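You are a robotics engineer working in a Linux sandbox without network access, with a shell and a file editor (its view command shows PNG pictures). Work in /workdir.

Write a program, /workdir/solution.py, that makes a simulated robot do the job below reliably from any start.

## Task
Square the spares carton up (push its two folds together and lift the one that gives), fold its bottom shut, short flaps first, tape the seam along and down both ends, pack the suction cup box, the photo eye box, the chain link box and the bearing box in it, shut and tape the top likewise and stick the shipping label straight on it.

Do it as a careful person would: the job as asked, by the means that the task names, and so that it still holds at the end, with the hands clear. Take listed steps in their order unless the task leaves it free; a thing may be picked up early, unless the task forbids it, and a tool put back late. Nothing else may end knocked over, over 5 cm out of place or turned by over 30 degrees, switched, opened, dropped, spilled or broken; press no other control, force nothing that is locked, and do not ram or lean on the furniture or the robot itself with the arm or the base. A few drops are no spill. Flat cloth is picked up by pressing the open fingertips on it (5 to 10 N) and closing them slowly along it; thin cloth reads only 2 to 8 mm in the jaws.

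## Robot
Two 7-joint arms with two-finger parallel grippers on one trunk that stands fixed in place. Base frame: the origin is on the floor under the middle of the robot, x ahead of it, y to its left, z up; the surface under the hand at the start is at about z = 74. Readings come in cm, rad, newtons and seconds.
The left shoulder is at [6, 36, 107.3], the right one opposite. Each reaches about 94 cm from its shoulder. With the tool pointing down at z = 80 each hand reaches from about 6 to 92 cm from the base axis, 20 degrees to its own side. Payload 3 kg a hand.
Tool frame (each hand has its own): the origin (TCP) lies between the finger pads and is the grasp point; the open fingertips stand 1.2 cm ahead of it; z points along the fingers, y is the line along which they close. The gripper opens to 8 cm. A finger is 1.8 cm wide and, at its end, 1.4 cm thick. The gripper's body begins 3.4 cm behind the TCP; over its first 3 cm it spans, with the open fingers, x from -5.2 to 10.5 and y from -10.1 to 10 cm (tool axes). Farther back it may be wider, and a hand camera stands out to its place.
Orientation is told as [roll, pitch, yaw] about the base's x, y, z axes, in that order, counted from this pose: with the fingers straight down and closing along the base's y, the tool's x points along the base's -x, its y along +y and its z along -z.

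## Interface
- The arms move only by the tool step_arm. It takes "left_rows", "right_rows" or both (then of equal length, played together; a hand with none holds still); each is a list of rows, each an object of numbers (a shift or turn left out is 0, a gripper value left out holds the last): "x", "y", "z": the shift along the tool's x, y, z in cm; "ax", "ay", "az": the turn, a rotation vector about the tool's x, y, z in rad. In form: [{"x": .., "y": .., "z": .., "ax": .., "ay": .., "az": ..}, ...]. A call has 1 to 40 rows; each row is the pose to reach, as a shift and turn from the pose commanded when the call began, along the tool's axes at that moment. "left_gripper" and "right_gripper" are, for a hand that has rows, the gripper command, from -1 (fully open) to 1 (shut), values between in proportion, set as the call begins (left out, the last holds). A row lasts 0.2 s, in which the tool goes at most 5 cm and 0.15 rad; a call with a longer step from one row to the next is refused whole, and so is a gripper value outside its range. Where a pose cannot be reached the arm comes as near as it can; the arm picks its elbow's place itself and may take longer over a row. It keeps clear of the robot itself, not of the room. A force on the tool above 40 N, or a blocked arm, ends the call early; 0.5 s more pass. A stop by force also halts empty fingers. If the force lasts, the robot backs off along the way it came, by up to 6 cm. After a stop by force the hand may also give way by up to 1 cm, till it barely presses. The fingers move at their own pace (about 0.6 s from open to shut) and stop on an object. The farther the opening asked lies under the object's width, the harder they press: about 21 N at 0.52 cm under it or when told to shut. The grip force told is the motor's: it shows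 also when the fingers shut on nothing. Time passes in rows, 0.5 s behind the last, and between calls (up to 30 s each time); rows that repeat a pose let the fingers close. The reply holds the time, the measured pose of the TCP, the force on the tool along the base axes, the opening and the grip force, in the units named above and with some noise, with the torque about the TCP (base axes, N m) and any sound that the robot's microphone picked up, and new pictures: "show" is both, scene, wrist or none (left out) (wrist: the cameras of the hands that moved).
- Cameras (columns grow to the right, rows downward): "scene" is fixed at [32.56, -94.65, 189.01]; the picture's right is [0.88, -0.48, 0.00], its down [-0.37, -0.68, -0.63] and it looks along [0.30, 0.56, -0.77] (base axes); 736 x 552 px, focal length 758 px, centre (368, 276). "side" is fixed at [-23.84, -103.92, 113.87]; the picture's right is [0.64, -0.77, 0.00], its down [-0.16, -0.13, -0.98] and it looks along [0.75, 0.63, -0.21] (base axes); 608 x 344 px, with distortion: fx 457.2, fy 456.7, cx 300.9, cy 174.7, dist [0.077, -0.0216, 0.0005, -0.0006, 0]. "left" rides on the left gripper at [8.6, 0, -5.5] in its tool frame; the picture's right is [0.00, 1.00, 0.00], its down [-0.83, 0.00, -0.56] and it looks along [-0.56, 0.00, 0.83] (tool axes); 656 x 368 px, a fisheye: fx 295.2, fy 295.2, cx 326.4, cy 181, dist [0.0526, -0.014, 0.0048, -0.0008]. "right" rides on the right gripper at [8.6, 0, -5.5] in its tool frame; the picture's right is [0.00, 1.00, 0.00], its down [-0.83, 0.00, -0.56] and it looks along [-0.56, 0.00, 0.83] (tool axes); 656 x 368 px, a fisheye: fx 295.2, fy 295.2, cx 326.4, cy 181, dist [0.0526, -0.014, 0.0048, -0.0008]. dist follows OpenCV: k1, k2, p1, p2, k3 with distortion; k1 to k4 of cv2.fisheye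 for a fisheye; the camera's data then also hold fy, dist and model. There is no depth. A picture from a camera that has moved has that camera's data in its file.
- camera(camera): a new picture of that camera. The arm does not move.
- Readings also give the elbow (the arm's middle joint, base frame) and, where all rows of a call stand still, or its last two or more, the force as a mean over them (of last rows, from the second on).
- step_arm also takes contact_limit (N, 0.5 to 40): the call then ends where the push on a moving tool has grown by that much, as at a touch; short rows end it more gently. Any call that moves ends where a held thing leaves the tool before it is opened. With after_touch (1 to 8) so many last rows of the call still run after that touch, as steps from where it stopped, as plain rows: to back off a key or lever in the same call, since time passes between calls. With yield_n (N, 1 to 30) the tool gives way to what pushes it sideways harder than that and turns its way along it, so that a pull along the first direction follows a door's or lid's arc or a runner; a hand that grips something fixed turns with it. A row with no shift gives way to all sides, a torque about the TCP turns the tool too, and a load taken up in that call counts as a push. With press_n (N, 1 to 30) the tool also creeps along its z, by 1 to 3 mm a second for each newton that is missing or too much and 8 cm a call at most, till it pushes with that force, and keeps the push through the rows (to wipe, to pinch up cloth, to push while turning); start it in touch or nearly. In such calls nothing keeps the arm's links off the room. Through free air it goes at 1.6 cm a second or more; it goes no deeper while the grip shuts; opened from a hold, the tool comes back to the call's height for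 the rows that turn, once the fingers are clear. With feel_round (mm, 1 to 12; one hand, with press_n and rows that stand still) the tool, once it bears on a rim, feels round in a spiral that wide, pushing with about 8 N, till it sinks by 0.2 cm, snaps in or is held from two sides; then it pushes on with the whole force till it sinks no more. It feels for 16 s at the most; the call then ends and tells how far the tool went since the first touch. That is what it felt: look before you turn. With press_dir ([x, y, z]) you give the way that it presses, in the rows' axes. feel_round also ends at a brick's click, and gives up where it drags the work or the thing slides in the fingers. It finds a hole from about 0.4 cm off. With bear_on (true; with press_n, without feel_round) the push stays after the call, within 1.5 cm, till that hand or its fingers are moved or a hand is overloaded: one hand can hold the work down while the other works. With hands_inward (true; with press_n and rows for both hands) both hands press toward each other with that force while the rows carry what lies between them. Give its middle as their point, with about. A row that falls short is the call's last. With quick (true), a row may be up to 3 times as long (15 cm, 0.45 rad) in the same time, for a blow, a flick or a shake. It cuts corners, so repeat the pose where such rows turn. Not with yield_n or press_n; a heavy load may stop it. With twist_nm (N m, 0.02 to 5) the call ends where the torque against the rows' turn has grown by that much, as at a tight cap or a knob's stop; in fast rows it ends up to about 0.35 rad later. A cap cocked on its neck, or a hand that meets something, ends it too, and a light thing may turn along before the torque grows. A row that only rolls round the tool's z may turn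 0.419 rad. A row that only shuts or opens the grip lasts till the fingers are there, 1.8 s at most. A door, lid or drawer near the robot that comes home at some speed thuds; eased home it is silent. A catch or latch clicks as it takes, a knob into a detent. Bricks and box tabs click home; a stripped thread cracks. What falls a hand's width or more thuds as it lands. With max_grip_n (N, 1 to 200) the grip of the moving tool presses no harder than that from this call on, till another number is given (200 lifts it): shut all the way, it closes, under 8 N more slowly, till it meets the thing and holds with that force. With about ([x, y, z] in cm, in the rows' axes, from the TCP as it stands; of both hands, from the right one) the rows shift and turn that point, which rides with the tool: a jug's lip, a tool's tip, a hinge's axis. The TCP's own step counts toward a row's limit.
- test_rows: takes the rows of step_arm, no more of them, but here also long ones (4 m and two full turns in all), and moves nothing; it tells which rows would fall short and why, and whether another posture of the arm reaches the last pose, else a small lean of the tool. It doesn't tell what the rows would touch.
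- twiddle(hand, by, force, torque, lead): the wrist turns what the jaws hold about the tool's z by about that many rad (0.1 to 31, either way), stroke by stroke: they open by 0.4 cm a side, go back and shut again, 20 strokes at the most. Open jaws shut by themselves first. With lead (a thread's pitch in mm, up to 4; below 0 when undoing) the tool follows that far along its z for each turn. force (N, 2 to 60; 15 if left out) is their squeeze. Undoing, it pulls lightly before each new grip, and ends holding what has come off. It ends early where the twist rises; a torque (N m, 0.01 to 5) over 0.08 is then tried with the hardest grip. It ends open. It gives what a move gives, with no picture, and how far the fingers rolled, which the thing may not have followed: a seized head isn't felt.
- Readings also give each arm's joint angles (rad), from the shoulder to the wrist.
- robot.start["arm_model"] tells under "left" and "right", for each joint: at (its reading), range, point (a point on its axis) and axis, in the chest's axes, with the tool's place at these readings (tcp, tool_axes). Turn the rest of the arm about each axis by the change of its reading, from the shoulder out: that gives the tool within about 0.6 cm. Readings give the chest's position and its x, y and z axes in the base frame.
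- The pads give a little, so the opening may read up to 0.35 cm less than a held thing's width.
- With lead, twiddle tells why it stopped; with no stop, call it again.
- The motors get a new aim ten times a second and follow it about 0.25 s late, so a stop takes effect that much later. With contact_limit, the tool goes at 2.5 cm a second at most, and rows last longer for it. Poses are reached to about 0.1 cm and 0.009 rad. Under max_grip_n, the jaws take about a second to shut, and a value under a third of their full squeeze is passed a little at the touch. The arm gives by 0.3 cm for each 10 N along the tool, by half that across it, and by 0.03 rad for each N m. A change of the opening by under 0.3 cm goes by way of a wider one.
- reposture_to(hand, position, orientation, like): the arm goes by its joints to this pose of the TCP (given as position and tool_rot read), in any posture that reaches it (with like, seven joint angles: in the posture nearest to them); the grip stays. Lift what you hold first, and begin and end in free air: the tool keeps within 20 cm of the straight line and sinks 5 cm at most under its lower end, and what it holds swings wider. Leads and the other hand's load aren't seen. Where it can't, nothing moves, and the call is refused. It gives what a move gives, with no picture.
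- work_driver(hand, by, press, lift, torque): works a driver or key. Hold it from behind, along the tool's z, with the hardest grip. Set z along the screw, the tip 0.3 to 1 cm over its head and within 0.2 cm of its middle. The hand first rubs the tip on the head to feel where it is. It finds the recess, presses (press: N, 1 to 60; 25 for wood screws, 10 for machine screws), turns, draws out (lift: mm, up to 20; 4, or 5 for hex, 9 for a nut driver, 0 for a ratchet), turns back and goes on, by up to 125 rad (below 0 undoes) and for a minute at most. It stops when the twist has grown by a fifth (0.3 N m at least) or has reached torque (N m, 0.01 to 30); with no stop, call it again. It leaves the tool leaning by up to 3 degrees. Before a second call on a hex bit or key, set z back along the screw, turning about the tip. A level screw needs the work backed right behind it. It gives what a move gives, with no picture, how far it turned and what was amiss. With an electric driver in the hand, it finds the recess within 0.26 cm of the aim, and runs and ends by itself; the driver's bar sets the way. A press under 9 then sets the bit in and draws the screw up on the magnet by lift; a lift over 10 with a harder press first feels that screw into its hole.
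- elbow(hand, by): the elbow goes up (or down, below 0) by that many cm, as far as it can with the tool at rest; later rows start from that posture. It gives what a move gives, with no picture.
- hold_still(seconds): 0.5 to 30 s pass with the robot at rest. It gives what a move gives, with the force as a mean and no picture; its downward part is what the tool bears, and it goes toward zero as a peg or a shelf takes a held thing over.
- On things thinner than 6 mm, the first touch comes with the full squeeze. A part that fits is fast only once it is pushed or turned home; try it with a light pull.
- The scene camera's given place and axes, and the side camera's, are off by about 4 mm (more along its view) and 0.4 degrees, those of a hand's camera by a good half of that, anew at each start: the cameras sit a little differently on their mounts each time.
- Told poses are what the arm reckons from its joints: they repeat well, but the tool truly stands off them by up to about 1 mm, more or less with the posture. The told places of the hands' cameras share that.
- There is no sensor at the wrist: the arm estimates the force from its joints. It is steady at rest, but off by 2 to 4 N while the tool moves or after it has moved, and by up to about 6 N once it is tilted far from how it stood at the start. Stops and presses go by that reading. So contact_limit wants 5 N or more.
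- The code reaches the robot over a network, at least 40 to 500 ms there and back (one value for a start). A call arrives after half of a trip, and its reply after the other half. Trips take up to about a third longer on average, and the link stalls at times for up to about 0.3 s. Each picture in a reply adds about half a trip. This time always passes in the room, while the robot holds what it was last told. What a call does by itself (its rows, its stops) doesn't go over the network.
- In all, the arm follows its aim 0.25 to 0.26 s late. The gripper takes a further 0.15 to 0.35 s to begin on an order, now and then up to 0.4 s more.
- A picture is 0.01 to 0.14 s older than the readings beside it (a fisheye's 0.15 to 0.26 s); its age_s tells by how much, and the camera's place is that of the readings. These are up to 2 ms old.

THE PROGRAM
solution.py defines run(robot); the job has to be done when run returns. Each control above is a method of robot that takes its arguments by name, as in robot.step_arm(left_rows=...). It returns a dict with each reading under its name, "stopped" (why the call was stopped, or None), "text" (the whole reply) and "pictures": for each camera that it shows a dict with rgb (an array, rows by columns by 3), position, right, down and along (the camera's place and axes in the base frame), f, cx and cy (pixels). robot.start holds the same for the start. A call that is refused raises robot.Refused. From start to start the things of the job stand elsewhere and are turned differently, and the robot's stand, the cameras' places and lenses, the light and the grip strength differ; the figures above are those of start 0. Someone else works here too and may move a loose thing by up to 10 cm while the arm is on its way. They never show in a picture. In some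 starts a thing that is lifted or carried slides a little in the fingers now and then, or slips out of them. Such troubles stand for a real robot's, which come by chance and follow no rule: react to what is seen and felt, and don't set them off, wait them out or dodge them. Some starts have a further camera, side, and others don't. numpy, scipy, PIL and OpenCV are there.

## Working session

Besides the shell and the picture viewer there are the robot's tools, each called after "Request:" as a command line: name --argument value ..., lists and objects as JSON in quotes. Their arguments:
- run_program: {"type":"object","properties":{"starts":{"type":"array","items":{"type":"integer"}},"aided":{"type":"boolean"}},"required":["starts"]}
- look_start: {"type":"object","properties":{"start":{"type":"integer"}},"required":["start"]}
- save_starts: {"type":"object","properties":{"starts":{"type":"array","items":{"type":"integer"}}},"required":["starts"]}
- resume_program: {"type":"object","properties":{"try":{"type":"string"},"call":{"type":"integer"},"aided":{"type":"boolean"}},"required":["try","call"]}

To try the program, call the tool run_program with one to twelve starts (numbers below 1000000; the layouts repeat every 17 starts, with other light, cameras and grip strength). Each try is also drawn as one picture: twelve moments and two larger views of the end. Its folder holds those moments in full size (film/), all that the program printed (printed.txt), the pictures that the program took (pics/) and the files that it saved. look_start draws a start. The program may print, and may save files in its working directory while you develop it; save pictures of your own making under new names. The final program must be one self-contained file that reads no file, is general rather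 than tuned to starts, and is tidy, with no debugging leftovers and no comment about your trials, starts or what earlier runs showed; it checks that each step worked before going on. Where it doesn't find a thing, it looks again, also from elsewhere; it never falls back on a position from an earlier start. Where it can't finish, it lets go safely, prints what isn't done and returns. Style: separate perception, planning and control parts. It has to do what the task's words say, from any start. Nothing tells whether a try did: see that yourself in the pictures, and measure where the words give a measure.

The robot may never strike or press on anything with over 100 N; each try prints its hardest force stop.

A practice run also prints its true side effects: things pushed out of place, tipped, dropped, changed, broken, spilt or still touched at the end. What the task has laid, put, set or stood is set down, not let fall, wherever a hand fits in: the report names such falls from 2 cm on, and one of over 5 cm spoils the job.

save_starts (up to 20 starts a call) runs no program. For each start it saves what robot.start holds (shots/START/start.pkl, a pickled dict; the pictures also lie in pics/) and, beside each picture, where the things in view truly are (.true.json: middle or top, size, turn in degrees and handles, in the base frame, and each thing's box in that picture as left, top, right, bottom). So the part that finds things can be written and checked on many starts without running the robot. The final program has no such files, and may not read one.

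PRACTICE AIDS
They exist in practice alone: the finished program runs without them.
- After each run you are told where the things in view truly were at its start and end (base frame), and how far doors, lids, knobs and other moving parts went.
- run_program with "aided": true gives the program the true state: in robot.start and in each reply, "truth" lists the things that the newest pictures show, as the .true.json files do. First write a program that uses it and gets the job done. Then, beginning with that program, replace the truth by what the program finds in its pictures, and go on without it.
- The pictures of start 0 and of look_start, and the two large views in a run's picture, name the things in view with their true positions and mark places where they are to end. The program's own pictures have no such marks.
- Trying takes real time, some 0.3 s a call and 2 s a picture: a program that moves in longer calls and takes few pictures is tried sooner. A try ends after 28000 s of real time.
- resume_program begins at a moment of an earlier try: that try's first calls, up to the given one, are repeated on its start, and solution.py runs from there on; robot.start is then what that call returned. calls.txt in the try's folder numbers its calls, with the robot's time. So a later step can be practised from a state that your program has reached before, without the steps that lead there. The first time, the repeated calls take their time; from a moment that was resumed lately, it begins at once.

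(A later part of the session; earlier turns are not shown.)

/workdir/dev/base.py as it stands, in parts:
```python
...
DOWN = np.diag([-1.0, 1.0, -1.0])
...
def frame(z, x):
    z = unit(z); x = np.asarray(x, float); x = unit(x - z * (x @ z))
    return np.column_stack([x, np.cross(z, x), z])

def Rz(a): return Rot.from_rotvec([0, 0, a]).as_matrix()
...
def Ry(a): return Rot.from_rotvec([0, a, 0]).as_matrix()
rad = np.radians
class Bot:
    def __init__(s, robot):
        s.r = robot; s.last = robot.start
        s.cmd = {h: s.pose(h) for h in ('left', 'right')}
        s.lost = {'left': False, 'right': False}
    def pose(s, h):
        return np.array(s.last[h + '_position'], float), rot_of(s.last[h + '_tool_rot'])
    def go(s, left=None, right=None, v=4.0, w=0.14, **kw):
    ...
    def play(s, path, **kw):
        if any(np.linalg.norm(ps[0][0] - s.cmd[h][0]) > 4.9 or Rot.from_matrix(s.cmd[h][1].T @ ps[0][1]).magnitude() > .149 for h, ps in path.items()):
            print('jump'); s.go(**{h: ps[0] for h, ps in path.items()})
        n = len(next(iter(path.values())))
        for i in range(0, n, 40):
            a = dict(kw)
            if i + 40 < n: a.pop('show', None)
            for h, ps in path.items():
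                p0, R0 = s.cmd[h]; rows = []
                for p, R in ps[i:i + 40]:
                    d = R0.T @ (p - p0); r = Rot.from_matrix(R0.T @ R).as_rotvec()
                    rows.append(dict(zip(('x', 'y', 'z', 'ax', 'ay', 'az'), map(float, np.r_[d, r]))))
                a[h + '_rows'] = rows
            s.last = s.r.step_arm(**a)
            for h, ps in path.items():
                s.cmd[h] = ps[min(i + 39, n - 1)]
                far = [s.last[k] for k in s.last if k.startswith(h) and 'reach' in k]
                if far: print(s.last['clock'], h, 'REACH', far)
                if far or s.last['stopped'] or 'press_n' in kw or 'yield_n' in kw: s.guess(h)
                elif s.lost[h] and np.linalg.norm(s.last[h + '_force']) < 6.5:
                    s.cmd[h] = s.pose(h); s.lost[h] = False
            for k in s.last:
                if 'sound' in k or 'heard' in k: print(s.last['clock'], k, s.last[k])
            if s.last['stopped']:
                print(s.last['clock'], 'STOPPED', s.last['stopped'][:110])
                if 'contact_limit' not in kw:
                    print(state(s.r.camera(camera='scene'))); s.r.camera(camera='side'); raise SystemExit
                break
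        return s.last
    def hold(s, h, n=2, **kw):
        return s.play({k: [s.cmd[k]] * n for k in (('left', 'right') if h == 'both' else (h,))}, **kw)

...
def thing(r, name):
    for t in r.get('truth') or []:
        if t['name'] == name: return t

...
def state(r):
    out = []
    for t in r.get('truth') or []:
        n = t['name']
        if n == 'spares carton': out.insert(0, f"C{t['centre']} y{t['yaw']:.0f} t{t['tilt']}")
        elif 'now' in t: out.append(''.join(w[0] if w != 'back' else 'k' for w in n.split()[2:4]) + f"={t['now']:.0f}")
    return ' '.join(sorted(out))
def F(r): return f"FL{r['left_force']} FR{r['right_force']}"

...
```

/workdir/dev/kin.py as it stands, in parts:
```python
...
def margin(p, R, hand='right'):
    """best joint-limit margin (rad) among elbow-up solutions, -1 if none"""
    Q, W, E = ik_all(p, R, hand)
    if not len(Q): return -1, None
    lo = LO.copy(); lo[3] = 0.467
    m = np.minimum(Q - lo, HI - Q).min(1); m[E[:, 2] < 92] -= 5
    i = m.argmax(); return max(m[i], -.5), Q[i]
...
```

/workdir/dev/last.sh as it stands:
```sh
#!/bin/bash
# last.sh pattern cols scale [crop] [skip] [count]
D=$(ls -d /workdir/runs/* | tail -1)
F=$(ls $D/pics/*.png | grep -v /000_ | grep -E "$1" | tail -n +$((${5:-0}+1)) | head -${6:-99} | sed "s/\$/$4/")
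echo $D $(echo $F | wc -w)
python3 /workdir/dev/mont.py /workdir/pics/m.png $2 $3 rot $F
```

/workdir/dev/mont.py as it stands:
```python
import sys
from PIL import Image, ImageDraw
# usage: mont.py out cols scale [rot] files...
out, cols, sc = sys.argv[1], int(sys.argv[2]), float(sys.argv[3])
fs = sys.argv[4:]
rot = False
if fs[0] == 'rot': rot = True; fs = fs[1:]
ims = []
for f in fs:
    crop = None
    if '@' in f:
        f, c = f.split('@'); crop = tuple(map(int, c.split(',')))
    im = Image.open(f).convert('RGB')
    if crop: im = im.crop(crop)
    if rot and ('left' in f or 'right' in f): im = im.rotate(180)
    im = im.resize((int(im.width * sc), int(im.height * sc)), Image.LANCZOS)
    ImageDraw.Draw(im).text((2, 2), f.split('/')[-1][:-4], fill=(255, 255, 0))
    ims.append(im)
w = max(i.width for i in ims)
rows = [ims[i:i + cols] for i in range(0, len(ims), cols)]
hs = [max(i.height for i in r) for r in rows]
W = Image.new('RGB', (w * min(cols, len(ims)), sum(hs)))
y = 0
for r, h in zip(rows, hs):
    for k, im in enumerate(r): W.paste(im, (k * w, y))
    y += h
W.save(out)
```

View /workdir/pics/sheet0.png

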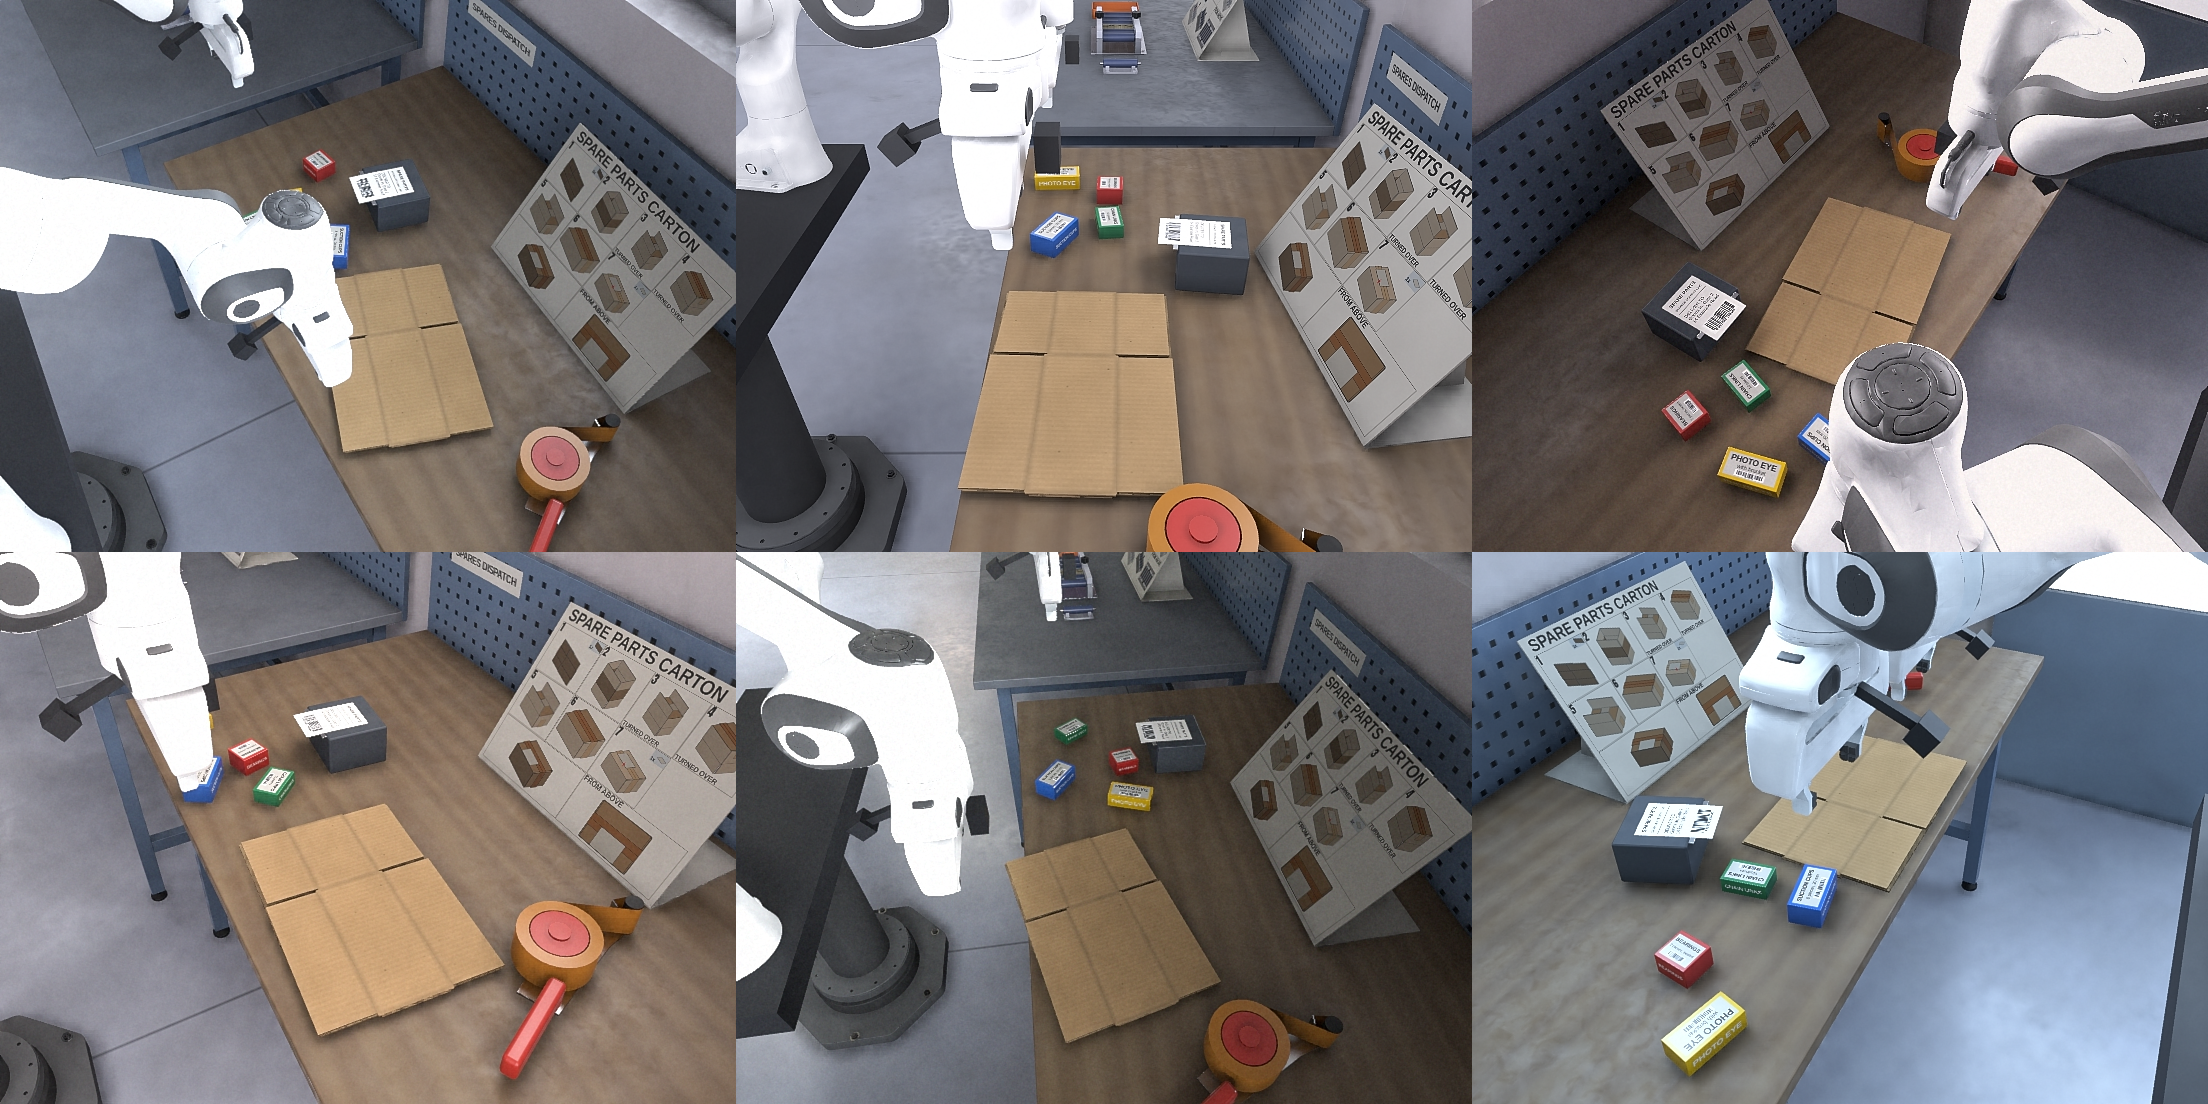

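```bash
cd /workdir && python3 dev/mont.py pics/m.png 2 1.3 runs/002_start0/pics/001_right.png runs/002_start0/pics/002_right.png runs/002_start0/pics/003_right.png runs/002_start0/pics/005_right.png runs/002_start0/pics/006_right.png runs/002_start0/pics/007_left.png
```

```text
(no output)
```

View /workdir/pics/m.png

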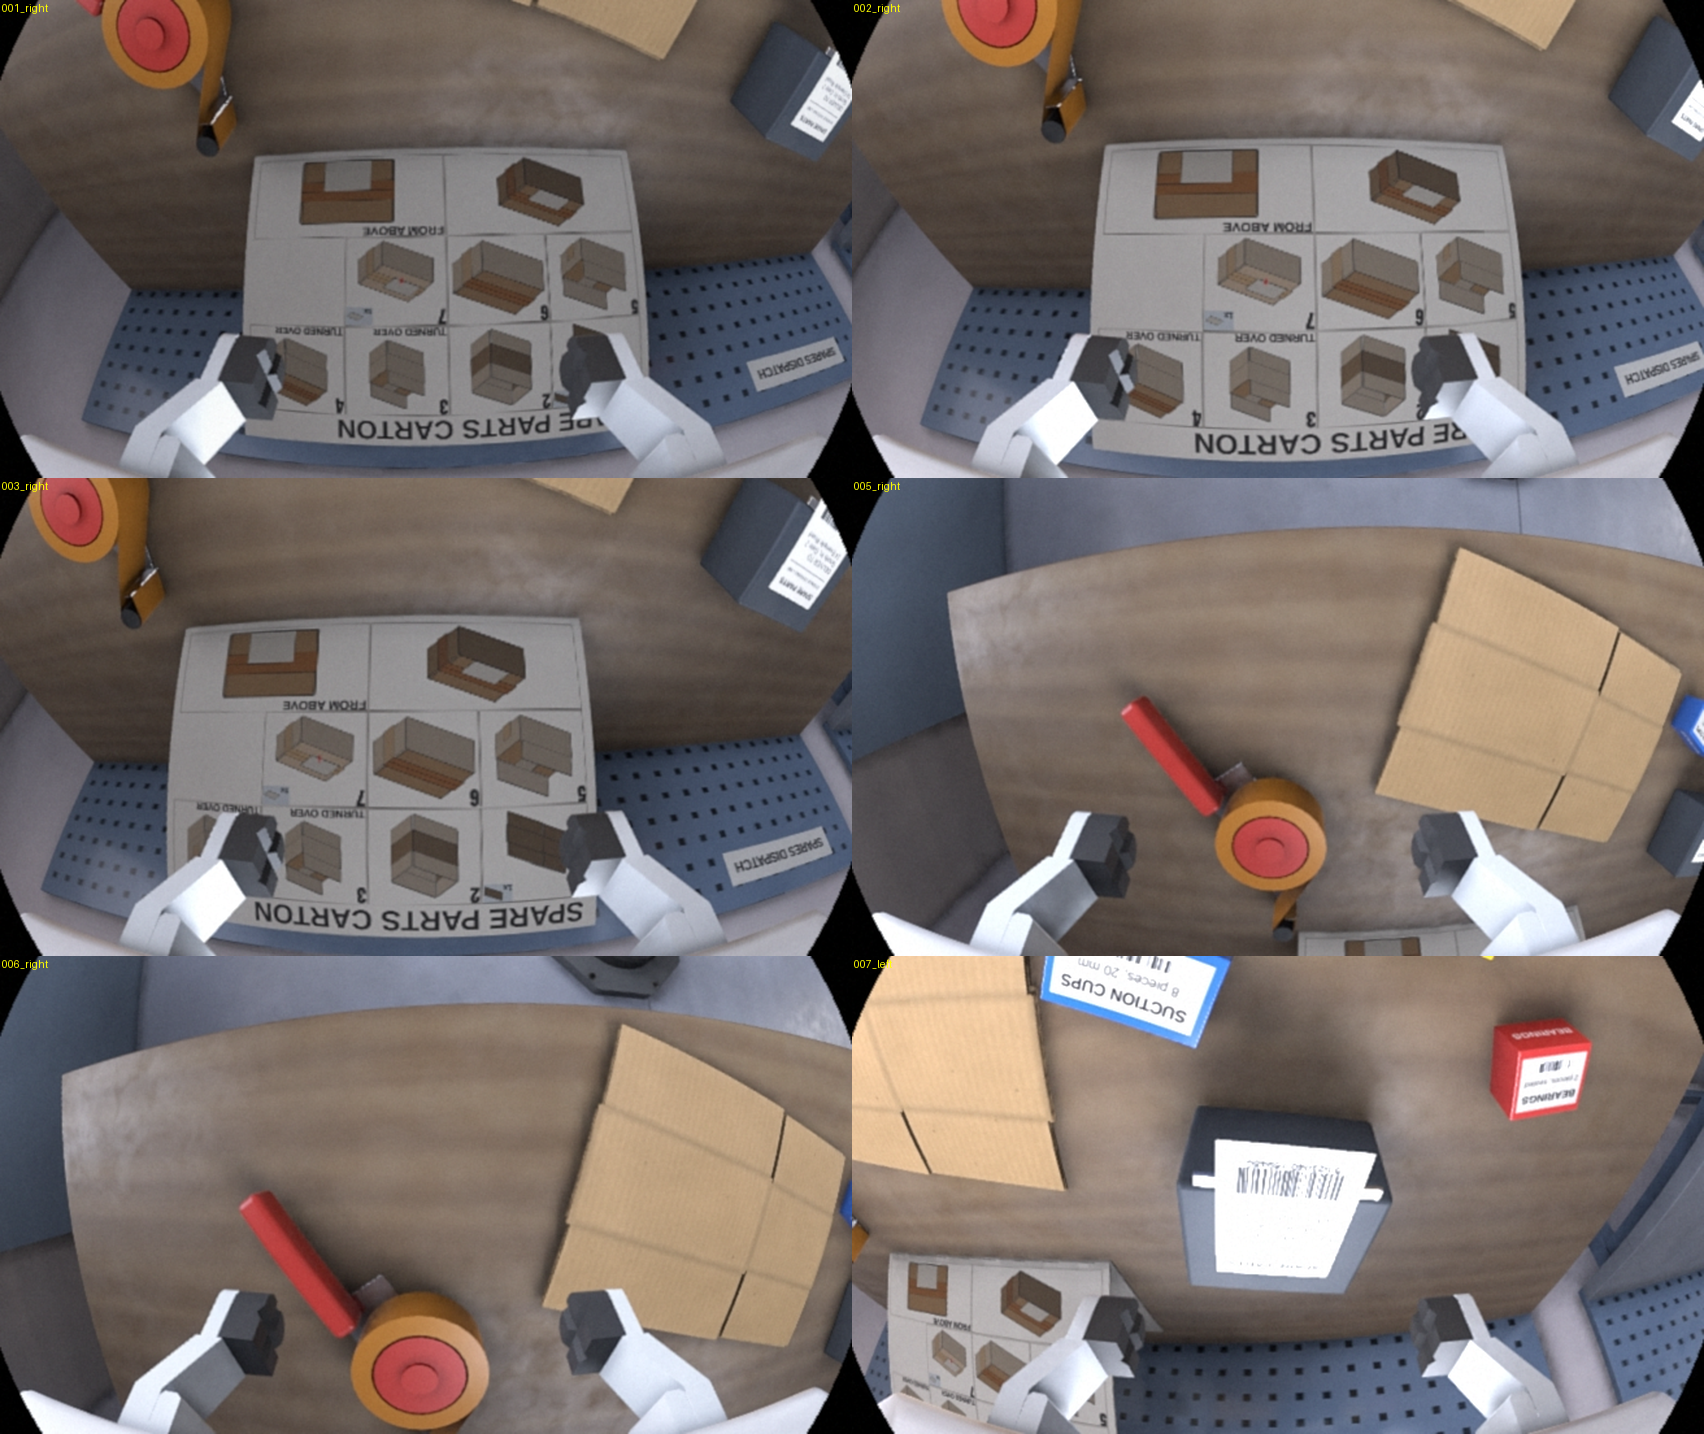

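```bash
cd /workdir/dev && cat runs 2>/dev/null; cat ../runs/013_start11/printed.txt | cut -c1-250; cat > t1.py <<'E'
from kin import *
np.set_printoptions(precision=2, suppress=True, linewidth=160)
# pinch back bottom flap, then stand
for hand in ('right','left'):
  for yaw in (-45,-30,0,30,45):
    for sx in (1,-1):
      out=[]
      for pit,p in ((0,(53,-33,82)),(15,(53,-33,84)),(30,(55,-31,90)),(60,(60,-28,100)),(90,(68,-25,98))):
        R=Ry(rad(pit))@Rz(rad(yaw))@frame([1,0,0],[0,sx,0])
        p=np.array(p)+[0,-np.sign(yaw)*8,0]
        m,q=margin(p,R,hand); out.append(m)
      print(hand,yaw,sx,np.array(out),q)
E
python3 t1.py
```

```text
C[62.8, -19.7, 74.2] y-88 t0 fb=0 ft=0 kb=0 kt=0 kw=178 lw=2 rb=0 rt=-0 rw=2
FL[0.2, 9.0, 0.2] FR[-0.4, -8.3, -1.5] [-0.05  0.75  5.94]
75 FL[1.4, 5.4, -4.8] FR[-3.1, -3.8, 9.9] C[62.8, -18.9, 74.9] t4 kb=0 kw=101
free FL[-0.4, 0.8, -1.3] FR[-0.2, -0.4, -0.9] C[62.8, -19.2, 74.2] t0 kw=155
FL[0.4, 1.4, -1.4] FR[0.0, -1.1, -0.9] C[62.8, -19.2, 74.2] t0 kw=155
75 FL[1.8, 1.9, -5.2] FR[-2.0, -4.4, 8.1] C[62.8, -19.0, 74.9] t4 kb=0 kw=100
FL[1.0, 4.7, -3.4] FR[-1.5, -3.7, 8.0]
free FL[1.7, 0.6, -1.6] FR[0.4, -1.6, -1.1] C[62.7, -19.2, 74.2] t0 kw=148
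FL[1.7, 1.0, -0.9] FR[-0.3, -2.2, -1.1] C[62.7, -19.2, 74.2] t0 kw=148
78 FL[-0.6, 7.1, -3.2] FR[-3.1, -4.7, 9.1] C[62.7, -18.9, 74.2] t0 kb=0 kw=101
FL[0.5, 2.0, -5.1] FR[0.9, -2.1, 2.3] C[62.9, -17.2, 74.2] t0 kb=0 kw=97
 FL[2.0, 0.8, -1.6] FR[1.7, 0.2, -0.1] C[62.7, -10.1, 74.2] y-88 t0 kb=0 kt=0 kw=135 lb=-0 lt=-0 lw=45 rb=0 rt=0 rw=45
110 FL[0.6, 1.2, -1.5] FR[0.0, -0.8, -1.1] C[62.7, -9.4, 74.2] t0 kb=0 kw=146
150 FL[1.4, 0.7, -1.7] FR[1.2, 1.1, -0.7] C[62.3, -5.5, 74.2] t0 kb=0 kw=168
free FL[1.8, 0.6, -1.3] FR[-0.6, 0.6, -1.4] C[62.3, -5.5, 74.2] t0 kb=0 kw=166
 FL[1.8, 0.6, -1.3] FR[-0.6, 0.6, -1.4] C[62.3, -5.5, 74.2] y-88 t0 kb=0 kt=0 kw=166 lb=0 lt=-0 lw=14 rb=0 rt=0 rw=14
right -45 1 [0.71 0.64 0.65 0.4  0.46] [ 1.36  1.27 -1.4   1.48  0.46  1.43  1.62]
right -45 -1 [0.69 0.64 0.65 0.97 1.02] [ 0.95  0.71 -0.61  1.48 -0.34  1.39 -1.06]
right -30 1 [0.6  0.56 0.56 0.46 0.55] [ 1.36  1.17 -1.4   1.56  0.63  1.37  1.53]
right -30 -1 [0.57 0.56 0.56 0.85 1.13] [ 0.86  0.58 -0.55  1.59 -0.21  1.24 -1.12]
right 0 1 [0.42 0.08 0.09 0.64 0.86] [ 1.24  0.87 -1.33  1.8   0.9   1.24  1.21]
right 0 -1 [0.39 0.08 0.09 0.64 1.2 ] [-0.64  0.52  0.93  1.84 -0.48  1.03 -1.09]
right 30 1 [0.55 0.55 0.61 0.66 1.13] [ 0.79  0.59 -1.03  1.82  1.06  1.35  0.93]
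right 30 -1 [0.55 0.54 0.59 0.66 1.21] [ 0.69  0.52 -0.9   1.83  0.97  1.28 -2.18]
right 45 1 [0.63 0.56 0.53 0.73 1.21] [ 0.46  0.51 -0.72  1.8   1.11  1.42  0.87]
right 45 -1 [0.43 0.17 0.4  0.73 1.23] [ 0.43  0.5  -0.69  1.81  1.09  1.4  -2.27]
left -45 1 [ 0.17  0.03 -1.    1.02  0.88] [ 0.25  0.84  0.54  1.35  0.45  0.63 -1.35]
left -45 -1 [ 0.33  0.03 -1.    0.99  0.58] [ 1.26  1.12 -1.14  1.28  1.81  1.3   1.5 ]
left -30 1 [0.52 0.47 0.46 0.95 0.74] [ 0.26  0.9   0.59  1.21 -0.02  0.82 -0.97]
left -30 -1 [0.59 0.55 0.46 0.72 0.37] [ 1.27  1.29 -1.37  1.13  1.75  1.43  1.7 ]
left 0 1 [ 0.35  0.49  0.72  0.52 -1.  ] None
left 0 -1 [ 0.35  0.5   0.72  0.26 -1.  ] None
left 30 1 [-1 -1 -1 -1 -1] None
left 30 -1 [-1 -1 -1 -1 -1] None
left 45 1 [-1 -1 -1 -1 -1] None
left 45 -1 [-1 -1 -1 -1 -1] None
```

```bash
cd /workdir && cat >> dev/base.py <<'E'

def sweep(b, fn, n, **kw):
    ps = [fn(k / n) for k in range(1, n + 1)]
    return b.play({h: [p[h] for p in ps] for h in ps[0]}, **kw)
def mix(a, b, t): return a + (b - a) * t
def Q(r, h): return np.round(r[h + '_joint angles'], 2).tolist()
E
cat > dev/e.py <<'E'
def run(robot):
    b = Bot(robot)
    if 'left_position' not in robot.start: b.last = robot.hold_still(seconds=.5)
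    b.cmd = {h: b.pose(h) for h in ('left', 'right')}
    r = b.go(left=(b.cmd['left'][0] + [0, 8, 25], DOWN), right=(b.cmd['right'][0] + [0, -2, 20], DOWN), show='scene'); print(state(r))
    w = thing(r, 'spares carton back wall'); cw = np.array(w['centre']); Y = Rz(rad(thing(r, 'spares carton')['yaw'] + 90))
    G = Rz(rad(35)) @ frame([1, 0, 0], [0, 1, 0]); g = np.array([-11.3, -6, 0])
    at = lambda c, C, back=0, tilt=0: (c + C @ (g + [-back, 0, 0]), C @ Ry(rad(tilt)) @ G)
    r = b.go(right=at(cw + [0, 0, 12], Y, 5, 25), right_gripper=0.2); print(Q(r, 'right'))
    r = b.go(right=at(cw, Y, 4, 22), v=2); print(Q(r, 'right'))
    r = b.go(right=at(cw, Y, 0, 22), v=1, show='scene'); print(Q(r, 'right'), state(r))
    r = b.hold('right', 4, right_gripper=1, show='scene'); print(r['right_finger_gap'], F(r), r['right_moment'], state(r))
    p0 = b.cmd['right'][0]
    def f(t):
        return dict(right=(mix(p0, np.array([62, -30, 102.]), t), Ry(rad(mix(22, 90, t))) @ G))
    r = sweep(b, f, 16, show='scene'); print(Q(r, 'right'), F(r), r['right_moment'], state(r))
    r = b.go(right=(np.array([62, -30, 74 + 12.6 + 11.3]), b.cmd['right'][1]), v=.7, show='scene'); print(F(r), state(r))
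    r = b.hold('right', 3, right_gripper=0)
    r = b.go(right=(b.cmd['right'][0] + [0, 0, 8], b.cmd['right'][1]), show='both'); print(F(r), state(r))
E
sed -i "s/        s.cmd = {h: s.pose(h) for h in ('left', 'right')}/        if 'left_position' not in s.last: s.last = robot.hold_still(seconds=.5)\n        s.cmd = {h: s.pose(h) for h in ('left', 'right')}/" dev/base.py
cat > dev/mk.sh <<'E'
#!/bin/bash
cat /workdir/dev/base.py "$@" > /workdir/solution.py
E
chmod +x dev/mk.sh; dev/mk.sh dev/e.py
```

```text
(no output)
```

Request:
resume_program --try "013_start11" --call 19 --aided true

```text
start 11: the program ran to its end; ended at 112 s after 9 calls; force stops 0; side effects: none; picture: runs/014_start11/film.png
truly, at the start (base frame, cm): spares carton middle [65.8, -13.3, 74.2], turned -81.0 degrees; suction cup box middle [63.2, 10.0, 75.8], turned 8.0 degrees; spares carton inside top [61.4, -14.0, 81.8], turned -81.0 degrees; photo eye box middle [76.2, 8.7, 75.5], turned 68.0 degrees; chain link box middle [61.4, 20.9, 75.3], turned 42.0 degrees; bearing box middle [90.1, -10.8, 75.7], turned 54.0 degrees; shipping label middle [88.7, 12.9, 81.5], turned -115.0 degrees; spares carton back bottom flap middle [59.4, -29.5, 75.1], turned to 0.0 degrees (shut 90.0, open 0.0); spares carton right bottom flap middle [60.3, -32.9, 74.4], turned to -0.0 degrees (shut 90.0, open 0.0); spares carton back wall middle [68.1, -28.1, 75.1], turned to 178.0 degrees (shut 90.0, open 0.0); spares carton right wall middle [68.7, -31.5, 74.4], turned to 2.0 degrees (shut 90.0, open 0.0); spares carton front bottom flap middle [57.0, -14.6, 74.2], turned to 0.0 degrees (shut 90.0, open 0.0); spares carton back top flap middle [76.9, -26.7, 75.1], turned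 to 0.0 degrees (shut 90.0, open 0.0); spares carton right top flap middle [77.1, -30.2, 74.4], turned to -0.0 degrees (shut 90.0, open 0.0); spares carton left bottom flap middle [56.9, -11.1, 74.8], turned to 0.0 degrees (shut 90.0, open 0.0); spares carton left wall middle [65.2, -9.8, 74.8], turned to 2.0 degrees (shut 90.0, open 0.0)
truly, at the end (base frame, cm): spares carton middle [56.8, -10.7, 86.6], turned -99.0 degrees; suction cup box middle [63.2, 10.0, 75.8], turned 8.0 degrees; spares carton inside top [64.3, -11.9, 91.1], turned -99.0 degrees; photo eye box middle [76.2, 8.7, 75.5], turned 68.0 degrees; chain link box middle [61.4, 20.9, 75.3], turned 42.0 degrees; bearing box middle [90.1, -10.8, 75.7], turned 54.0 degrees; shipping label middle [88.7, 12.9, 81.5], turned -115.0 degrees; spares carton left bottom flap middle [61.1, -7.0, 95.1], turned to 0.0 degrees (shut 90.0, open 0.0); spares carton back bottom flap middle [61.5, -25.1, 95.5], turned to 0.1 degrees (shut 90.0, open 0.0); spares carton right bottom flap middle [57.1, -28.8, 95.1], turned to -1.5 degrees (shut 90.0, open 0.0); spares carton front bottom flap middle [56.8, -10.7, 95.5], turned to 0.1 degrees (shut 90.0, open 0.0); spares carton left wall middle [61.1, -7.0, 86.6], turned to 26.1 degrees (shut 90.0, open 0.0); spares carton back wall middle [61.5, -25.1, 86.6], turned to 153.9 degrees (shut 90.0, open 0.0); spares carton right wall middle [57.2, -28.8, 86.6], turned to 26.1 degrees (shut 90.0, open 0.0); spares carton left top flap middle [61.2, -7.0, 78.2], turned to -1.4 degrees (shut 90.0, open 0.0); spares carton front top flap middle [56.8, -10.7, 77.8], turned to 1.3 degrees (shut 90.0, open 0.0)
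truly, parts that move: spares carton back bottom flap turns from 90 (shut) to 0 (open) degrees: 0 at the start, -10.5 to 0.1 on the way, 0.1 at the end; spares carton right bottom flap turns from 90 (shut) to 0 (open) degrees: -0 at the start, -2.3 to -0 on the way, -1.5 at the end; spares carton back wall turns from 90 (shut) to 0 (open) degrees: 178 at the start, 100.2 to 178 on the way, 153.9 at the end; spares carton right wall turns from 90 (shut) to 0 (open) degrees: 2 at the start, 2 to 79.8 on the way, 26.1 at the end; spares carton front bottom flap turns from 90 (shut) to 0 (open) degrees: 0 at the start, 0 to 0.1 on the way, 0.1 at the end; spares carton back top flap turns from 90 (shut) to 0 (open) degrees: 0 at the start, -0.2 to 0 on the way, -0.2 at the end; spares carton right top flap turns from 90 (shut) to 0 (open) degrees: -0 at the start, -0 to 1 on the way, 0.7 at the end; spares carton left bottom flap turns from 90 (shut) to 0 (open) degrees: 0 at the start, 0 to 0 on the way, 0 at the end
C[62.7, -19.2, 74.2] y-88 t0 kb=0 kt=0 kw=148 lb=0 lt=0 lw=32 rb=-0 rt=-0 rw=32
[-0.25, -0.16, -0.12, 2.84, 1.87, 1.01, -0.84]
[-0.27, 0.34, -0.13, 2.69, 2.02, 1.24, -1.21]
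[-0.24, 0.38, -0.11, 2.59, 2.06, 1.21, -1.17] C[62.9, -19.1, 74.2] y-87 t0 fb=0 kb=0 kt=0 kw=148 lb=0 lw=32 rb=-0 rt=-0 rw=32
0.34 FL[-0.7, 0.4, 1.2] FR[-2.6, 1.3, -0.9] [0.2, -0.58, -0.31] C[62.8, -17.7, 76.0] y-90 t10 fb=0 kb=-10 kt=-0 kw=168 lb=0 lw=12 rb=-0 rt=1 rw=12
[-0.04, 0.13, -0.02, 2.08, 0.7, 1.09, 1.13] FL[-0.8, 0.8, -1.4] FR[-0.1, 0.7, -1.9] [-0.04, -0.13, 0.0] C[55.2, -11.1, 89.4] y-90 t88 fb=0 kb=-2 kt=-0 kw=154 lb=0 lw=26 rb=-2 rt=1 rw=26
FL[0.7, -0.5, -1.7] FR[0.4, 0.9, 6.6] C[55.1, -10.6, 86.6] y-90 t90 fb=0 kb=0 kt=-0 kw=154 lb=0 lw=26 rb=-2 rt=1 rw=26
FL[-0.1, 2.8, -1.1] FR[-1.1, 1.5, -3.6] C[56.8, -10.7, 86.6] y-99 t90 fb=0 ft=1 kb=0 kw=154 lb=0 lt=-1 lw=26 rb=-2 rw=26
```

```bash
cd /workdir; dev/last.sh 'scene|right' 3 0.8 "" 0 12; ls runs/014_start11/pics | tail -30
```

```text
/workdir/runs/014_start11 7
030_scene.json
030_scene.png
034_scene.json
034_scene.png
035_scene.json
035_scene.png
036_scene.json
036_scene.png
037_scene.json
037_scene.png
039_right.json
039_right.png
039_scene.json
039_scene.png
```

View /workdir/pics/m.png

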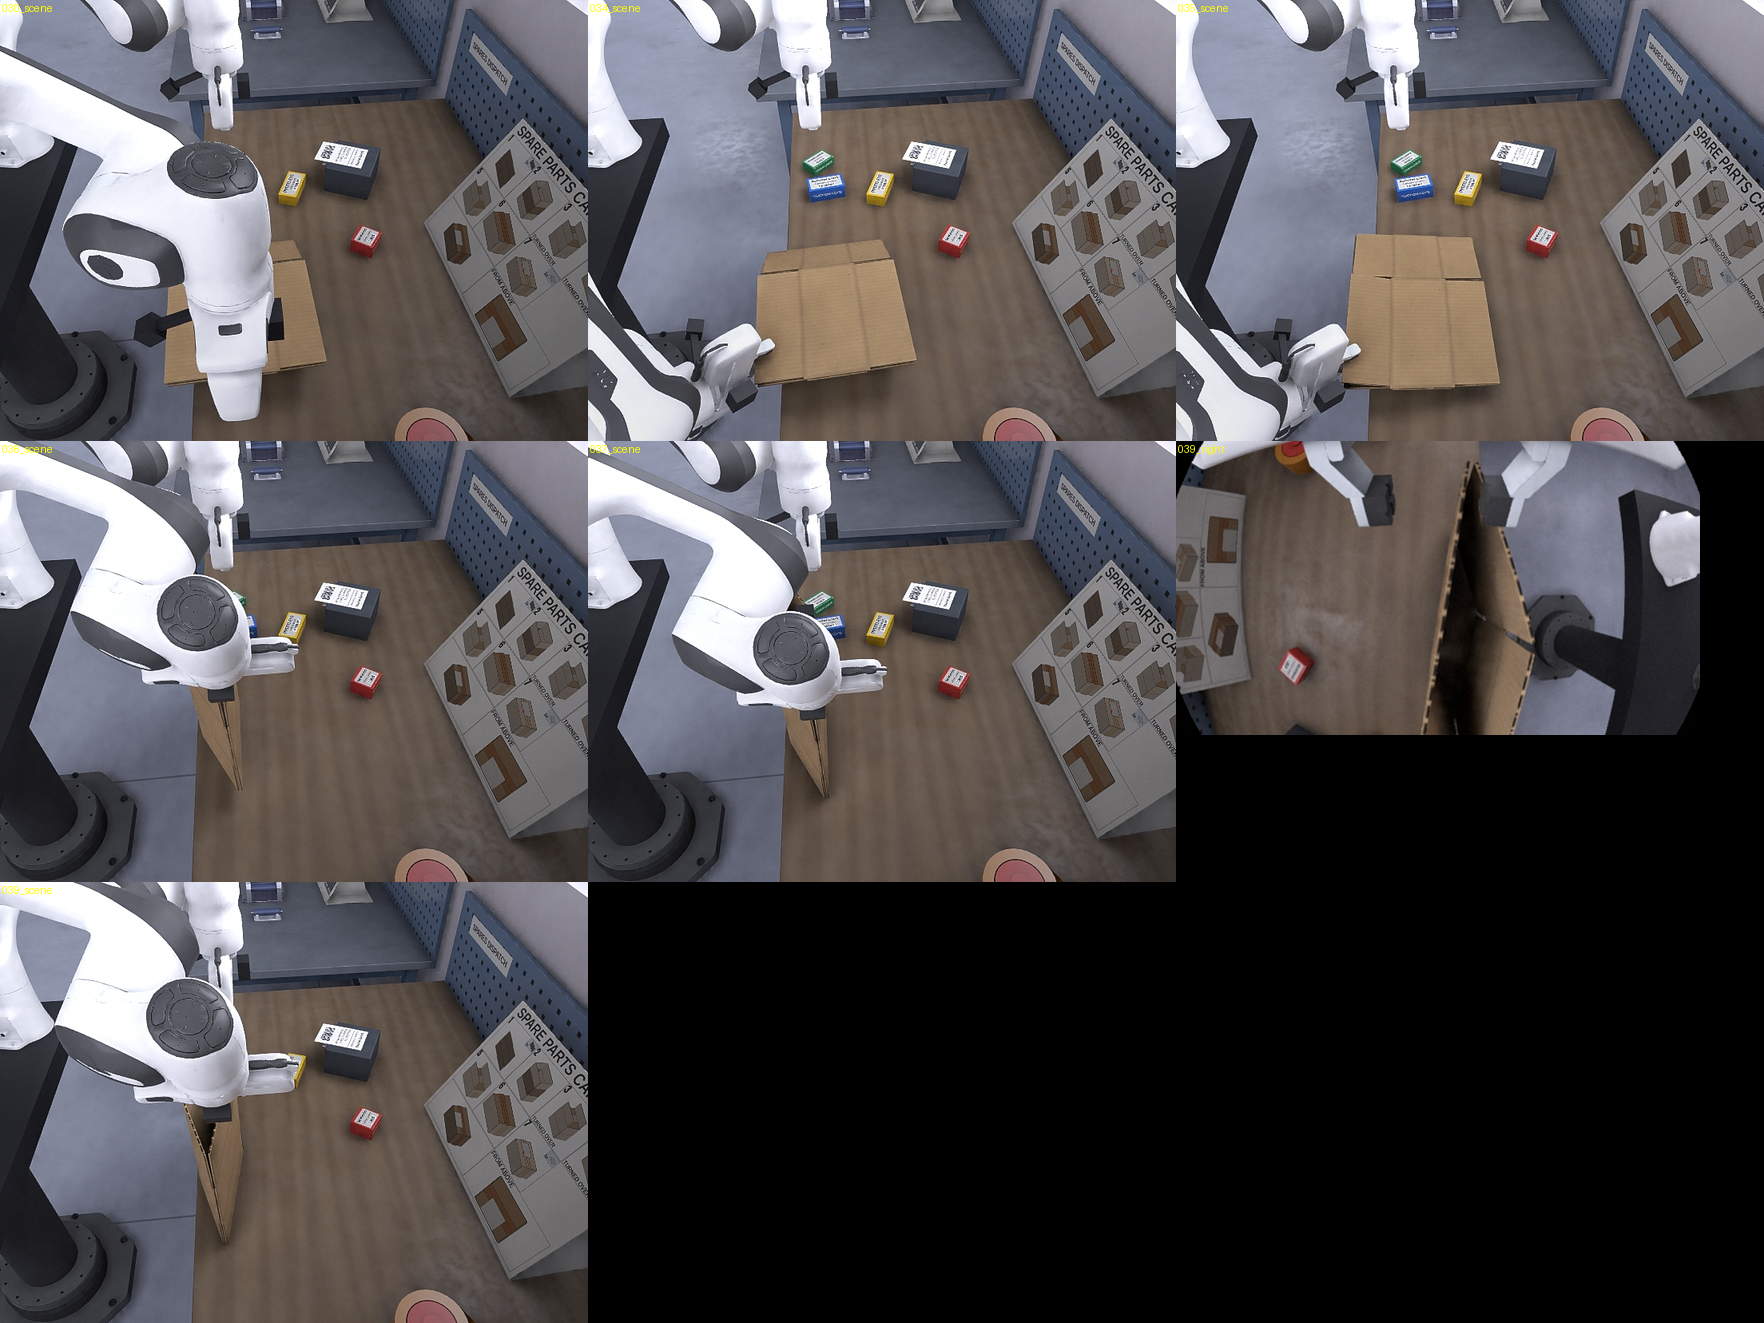

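```bash
cd /workdir && cat runs/014_start11/calls.txt | tail -4; cat >> dev/base.py <<'E'

def look(b, cams=('scene',)):
    T = {}
    for c in cams:
        for t in b.r.camera(camera=c)['truth']: T[t['name']] = t
    return dict(truth=list(T.values()))
def tube(r):
    """standing tube: centre, yaw of long axis (pointing left, 0 = +y), wall angle"""
    t = thing(r, 'spares carton'); a = rad(t['yaw'] + 90)
    for n in ('back', 'left', 'right'):
        w = thing(r, f'spares carton {n} wall')
        if w: th = rad(180 - w['now'] if n == 'back' else w['now'])
    c = np.array(t['centre']) + Rz(a) @ [.17 + 7.5 * np.sin(th), -7.5 * np.cos(th), 0]
    return c, a, th
E
cat > dev/e.py <<'E'
def grips(c, a, th, s, up=0, fl=0):
    d = Rz(a) @ [np.sin(th), -np.cos(th), 0]; n = np.cross([0, 0, 1], d); out = {}
    for h, k in (('left', 1), ('right', -1)):
        f = np.array([0, 0, np.cos(fl)]) + k * n * np.sin(fl)
        out[h] = (c + Rz(a) @ [0, 11 * k, 4.65] + k * .17 * n - k * s * d + (6 + up) * f, frame(-f, k * d))
    return out
def run(robot):
    b = Bot(robot); r = look(b); c, a, th = tube(r); print(c, a, th)
    s = 1.2
    r = b.go(**grips(c, a, th, s, 8), left_gripper=.55, right_gripper=.55); print(Q(r, 'left'), Q(r, 'right'))
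    r = b.go(**grips(c, a, th, s, 0), v=1)
    r = b.hold('both', 3, left_gripper=1, right_gripper=1); print(r['left_finger_gap'], r['right_finger_gap'])
    c1 = np.array([68, -18, 87.6])
    for T, A, s1 in ((90, -20, 1.2), (120, -40, 4), (140, -50, 4), (160, -60, 4)):
        r = sweep(b, lambda t: grips(mix(c, c1, min(1, 3 * t)), mix(a, rad(A), t), mix(th, rad(T), t), s), 16, show='scene')
        print(T, F(r), r['left_moment'], r['right_moment'], state(r))
        for Tb in np.linspace(T, T * .5 - 5, 5)[1:]:
            r = b.go(**grips(c1, rad(A), rad(Tb), s)); print('   ', Tb, F(r), r['left_moment'][2], r['right_moment'][2])
        c = c1 - [0, 0, .9]
        b.go(**grips(c, rad(A), rad(Tb), s), v=.5)
        b.hold('both', 3, left_gripper=.4, right_gripper=.4)
        r = b.go(**grips(c, rad(A), rad(Tb), s, 5), v=1, show='scene'); print('free', state(r))
        if T == 160: break
        c, a, th = tube(r); s = s1
        b.go(**grips(c, a, th, s, 5)); b.go(**grips(c, a, th, s, 0), v=1)
        r = b.hold('both', 3, left_gripper=1, right_gripper=1)
E
dev/mk.sh dev/e.py
```

```text
25 107.2 s step_arm
26 109.0 s step_arm
27 111.1 s step_arm
28 112.1 s step_arm
```

Request:
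resume_program --try "014_start11" --call 28 --aided true

```text
start 11: the program ran to its end; ended at 133 s after 16 calls; force stops 1, the hardest at 53 N; side effects: spares carton front bottom is still touched; spares carton back bottom is still touched; picture: runs/015_start11/film.png
truly, at the start (base frame, cm): spares carton middle [65.8, -13.3, 74.2], turned -81.0 degrees; suction cup box middle [63.2, 10.0, 75.8], turned 8.0 degrees; spares carton inside top [61.4, -14.0, 81.8], turned -81.0 degrees; photo eye box middle [76.2, 8.7, 75.5], turned 68.0 degrees; chain link box middle [61.4, 20.9, 75.3], turned 42.0 degrees; bearing box middle [90.1, -10.8, 75.7], turned 54.0 degrees; shipping label middle [88.7, 12.9, 81.5], turned -115.0 degrees; spares carton back bottom flap middle [59.4, -29.5, 75.1], turned to 0.0 degrees (shut 90.0, open 0.0); spares carton right bottom flap middle [60.3, -32.9, 74.4], turned to -0.0 degrees (shut 90.0, open 0.0); spares carton back wall middle [68.1, -28.1, 75.1], turned to 178.0 degrees (shut 90.0, open 0.0); spares carton right wall middle [68.7, -31.5, 74.4], turned to 2.0 degrees (shut 90.0, open 0.0); spares carton front bottom flap middle [57.0, -14.6, 74.2], turned to 0.0 degrees (shut 90.0, open 0.0); spares carton back top flap middle [76.9, -26.7, 75.1], turned to 0.0 degrees (shut 90.0, open 0.0); spares carton right top flap middle [77.1, -30.2, 74.4], turned to -0.0 degrees (shut 90.0, open 0.0); spares carton left bottom flap middle [56.9, -11.1, 74.8], turned to 0.0 degrees (shut 90.0, open 0.0); spares carton left wall middle [65.2, -9.8, 74.8], turned to 2.0 degrees (shut 90.0, open 0.0)
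truly, at the end (base frame, cm): spares carton middle [62.5, -11.6, 86.6], turned -107.0 degrees; suction cup box middle [63.2, 10.0, 75.8], turned 8.0 degrees; photo eye box middle [76.2, 8.7, 75.5], turned 68.0 degrees; chain link box middle [61.4, 20.9, 75.3], turned 42.0 degrees; bearing box middle [90.1, -10.8, 75.7], turned 54.0 degrees; shipping label middle [88.7, 12.9, 81.5], turned -115.0 degrees; spares carton right bottom flap middle [60.7, -29.5, 95.1], turned to 0.2 degrees (shut 90.0, open 0.0); spares carton left bottom flap middle [67.3, -8.4, 95.1], turned to 1.4 degrees (shut 90.0, open 0.0); spares carton back bottom flap middle [65.6, -26.4, 95.5], turned to -0.5 degrees (shut 90.0, open 0.0); spares carton front bottom flap middle [62.5, -11.6, 95.5], turned to -0.2 degrees (shut 90.0, open 0.0); spares carton right wall middle [60.6, -29.6, 86.6], turned to 27.0 degrees (shut 90.0, open 0.0); spares carton back wall middle [65.5, -26.4, 86.6], turned to 153.0 degrees (shut 90.0, open 0.0); spares carton left wall middle [67.4, -8.4, 86.6], turned to 27.0 degrees (shut 90.0, open 0.0); spares carton right top flap middle [60.7, -29.5, 78.2], turned to 0.2 degrees (shut 90.0, open 0.0); spares carton back top flap middle [65.4, -26.4, 77.8], turned to 1.4 degrees (shut 90.0, open 0.0); spares carton left top flap middle [67.5, -8.4, 78.2], turned to -1.3 degrees (shut 90.0, open 0.0)
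truly, parts that move: spares carton back bottom flap turns from 90 (shut) to 0 (open) degrees: 0 at the start, -10.5 to 0.1 on the way, -0.5 at the end; spares carton right bottom flap turns from 90 (shut) to 0 (open) degrees: -0 at the start, -2.3 to 0.4 on the way, 0.2 at the end; spares carton back wall turns from 90 (shut) to 0 (open) degrees: 178 at the start, 147.6 to 178 on the way, 153 at the end; spares carton right wall turns from 90 (shut) to 0 (open) degrees: 2 at the start, 2 to 32.4 on the way, 27 at the end; spares carton front bottom flap turns from 90 (shut) to 0 (open) degrees: 0 at the start, -0.9 to 0.1 on the way, -0.2 at the end; spares carton back top flap turns from 90 (shut) to 0 (open) degrees: 0 at the start, -0.2 to 1.4 on the way, 1.4 at the end; spares carton right top flap turns from 90 (shut) to 0 (open) degrees: -0 at the start, -0 to 1 on the way, 0.2 at the end; spares carton left bottom flap turns from 90 (shut) to 0 (open) degrees: 0 at the start, -0.2 to 1.6 on the way, 1.4 at the end
[ 59.17320946 -17.89504147  86.6       ] -0.15707963267948966 0.45553093477052004
[1.52, 0.93, -1.34, 1.43, 0.9, 1.47, 2.07] [0.05, -0.06, 0.06, 2.19, 0.01, 1.01, 1.38]
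0.34 0.34
123.0 left REACH ['row 3 (row 3: joint 7 at its end (1 is at the shoulder); short by 1.6 cm and 0.052 rad)']
90 FL[1.4, 2.7, -0.7] FR[0.7, -1.6, -1.9] [-0.34, -0.05, 0.24] [0.09, 0.04, -0.24] C[60.0, -11.4, 87.1] y-97 t91 fb=-1 kb=-0 kw=148 lb=1 lt=-1 lw=32 rb=-1 rt=1 rw=32
123.9 left REACH ['row 1 (row 1: joint 7 at its end (1 is at the shoulder); short by 1.3 cm and 0.122 rad)']
    77.5 FL[0.3, 4.6, -0.8] FR[0.6, -3.2, -2.9] 0.04 0.1
124.7 left REACH ['row 1 (row 1: joint 7 at its end (1 is at the shoulder); short by 2.3 cm and 0.122 rad)']
    65.0 FL[2.4, 5.0, -1.0] FR[1.1, -1.8, -2.1] -0.41 0.4
125.5 left REACH ['row 1 (row 1: joint 7 at its end (1 is at the shoulder); short by 3.5 cm and 0.087 rad)']
    52.5 FL[1.0, 4.8, -0.4] FR[0.9, -2.0, -2.9] -0.41 0.55
126.3 left REACH ['row 1 (row 1: joint 7 at its end (1 is at the shoulder); short by 3.0 cm and 0.017 rad)']
    40.0 FL[0.3, 4.7, -1.9] FR[1.0, -1.3, -1.1] -0.38 0.62
127.2 left REACH ['row 2 (row 2: joint 7 at its end (1 is at the shoulder); short by 0.4 cm and 0.0 rad)']
129.6 left REACH ['row 1 (row 1: joint 7 at its end (1 is at the shoulder); short by 0.5 cm and 0.0 rad)']
free C[61.2, -11.1, 86.6] y-98 t90 fb=-1 kb=-0 kw=154 lb=1 lt=-1 lw=26 rb=0 rt=1 rw=26
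132.3 STOPPED stopped in row 5 (left hand): the force on the tool passed its limit at 53 N (the readings are from after the 
C[62.5, -11.6, 86.6] y-107 t90 fb=-0 kb=-1 kt=1 kw=153 lb=1 lw=27 rb=0 rt=0 rw=27
```

```bash
cd /workdir
python3 - <<'E'
import re
s=open('/workdir/dev/e.py').read()
s=s.replace("frame(-f, k * d))","frame(-f, -d))").replace("(120, -40, 4), (140, -50, 4), (160, -60, 4)","(120, -40, 3), (140, -50, 3), (160, -60, 3)").replace("def grips(c, a, th, s, up=0, fl=0)","def grips(c, a, th, s, up=0, fl=.08)")
open('/workdir/dev/e.py','w').write(s)
s=open('/workdir/dev/base.py').read()
s=s.replace("if far: print(s.last['clock'], h, 'REACH', far)","if far:\n                    print(s.last['clock'], h, 'REACH', far, Q(s.last, h)); s.nfar = getattr(s, 'nfar', 0) + 1\n                    if s.nfar > 1: raise SystemExit")
open('/workdir/dev/base.py','w').write(s)
E
dev/mk.sh dev/e.py
```

```text
(no output)
```

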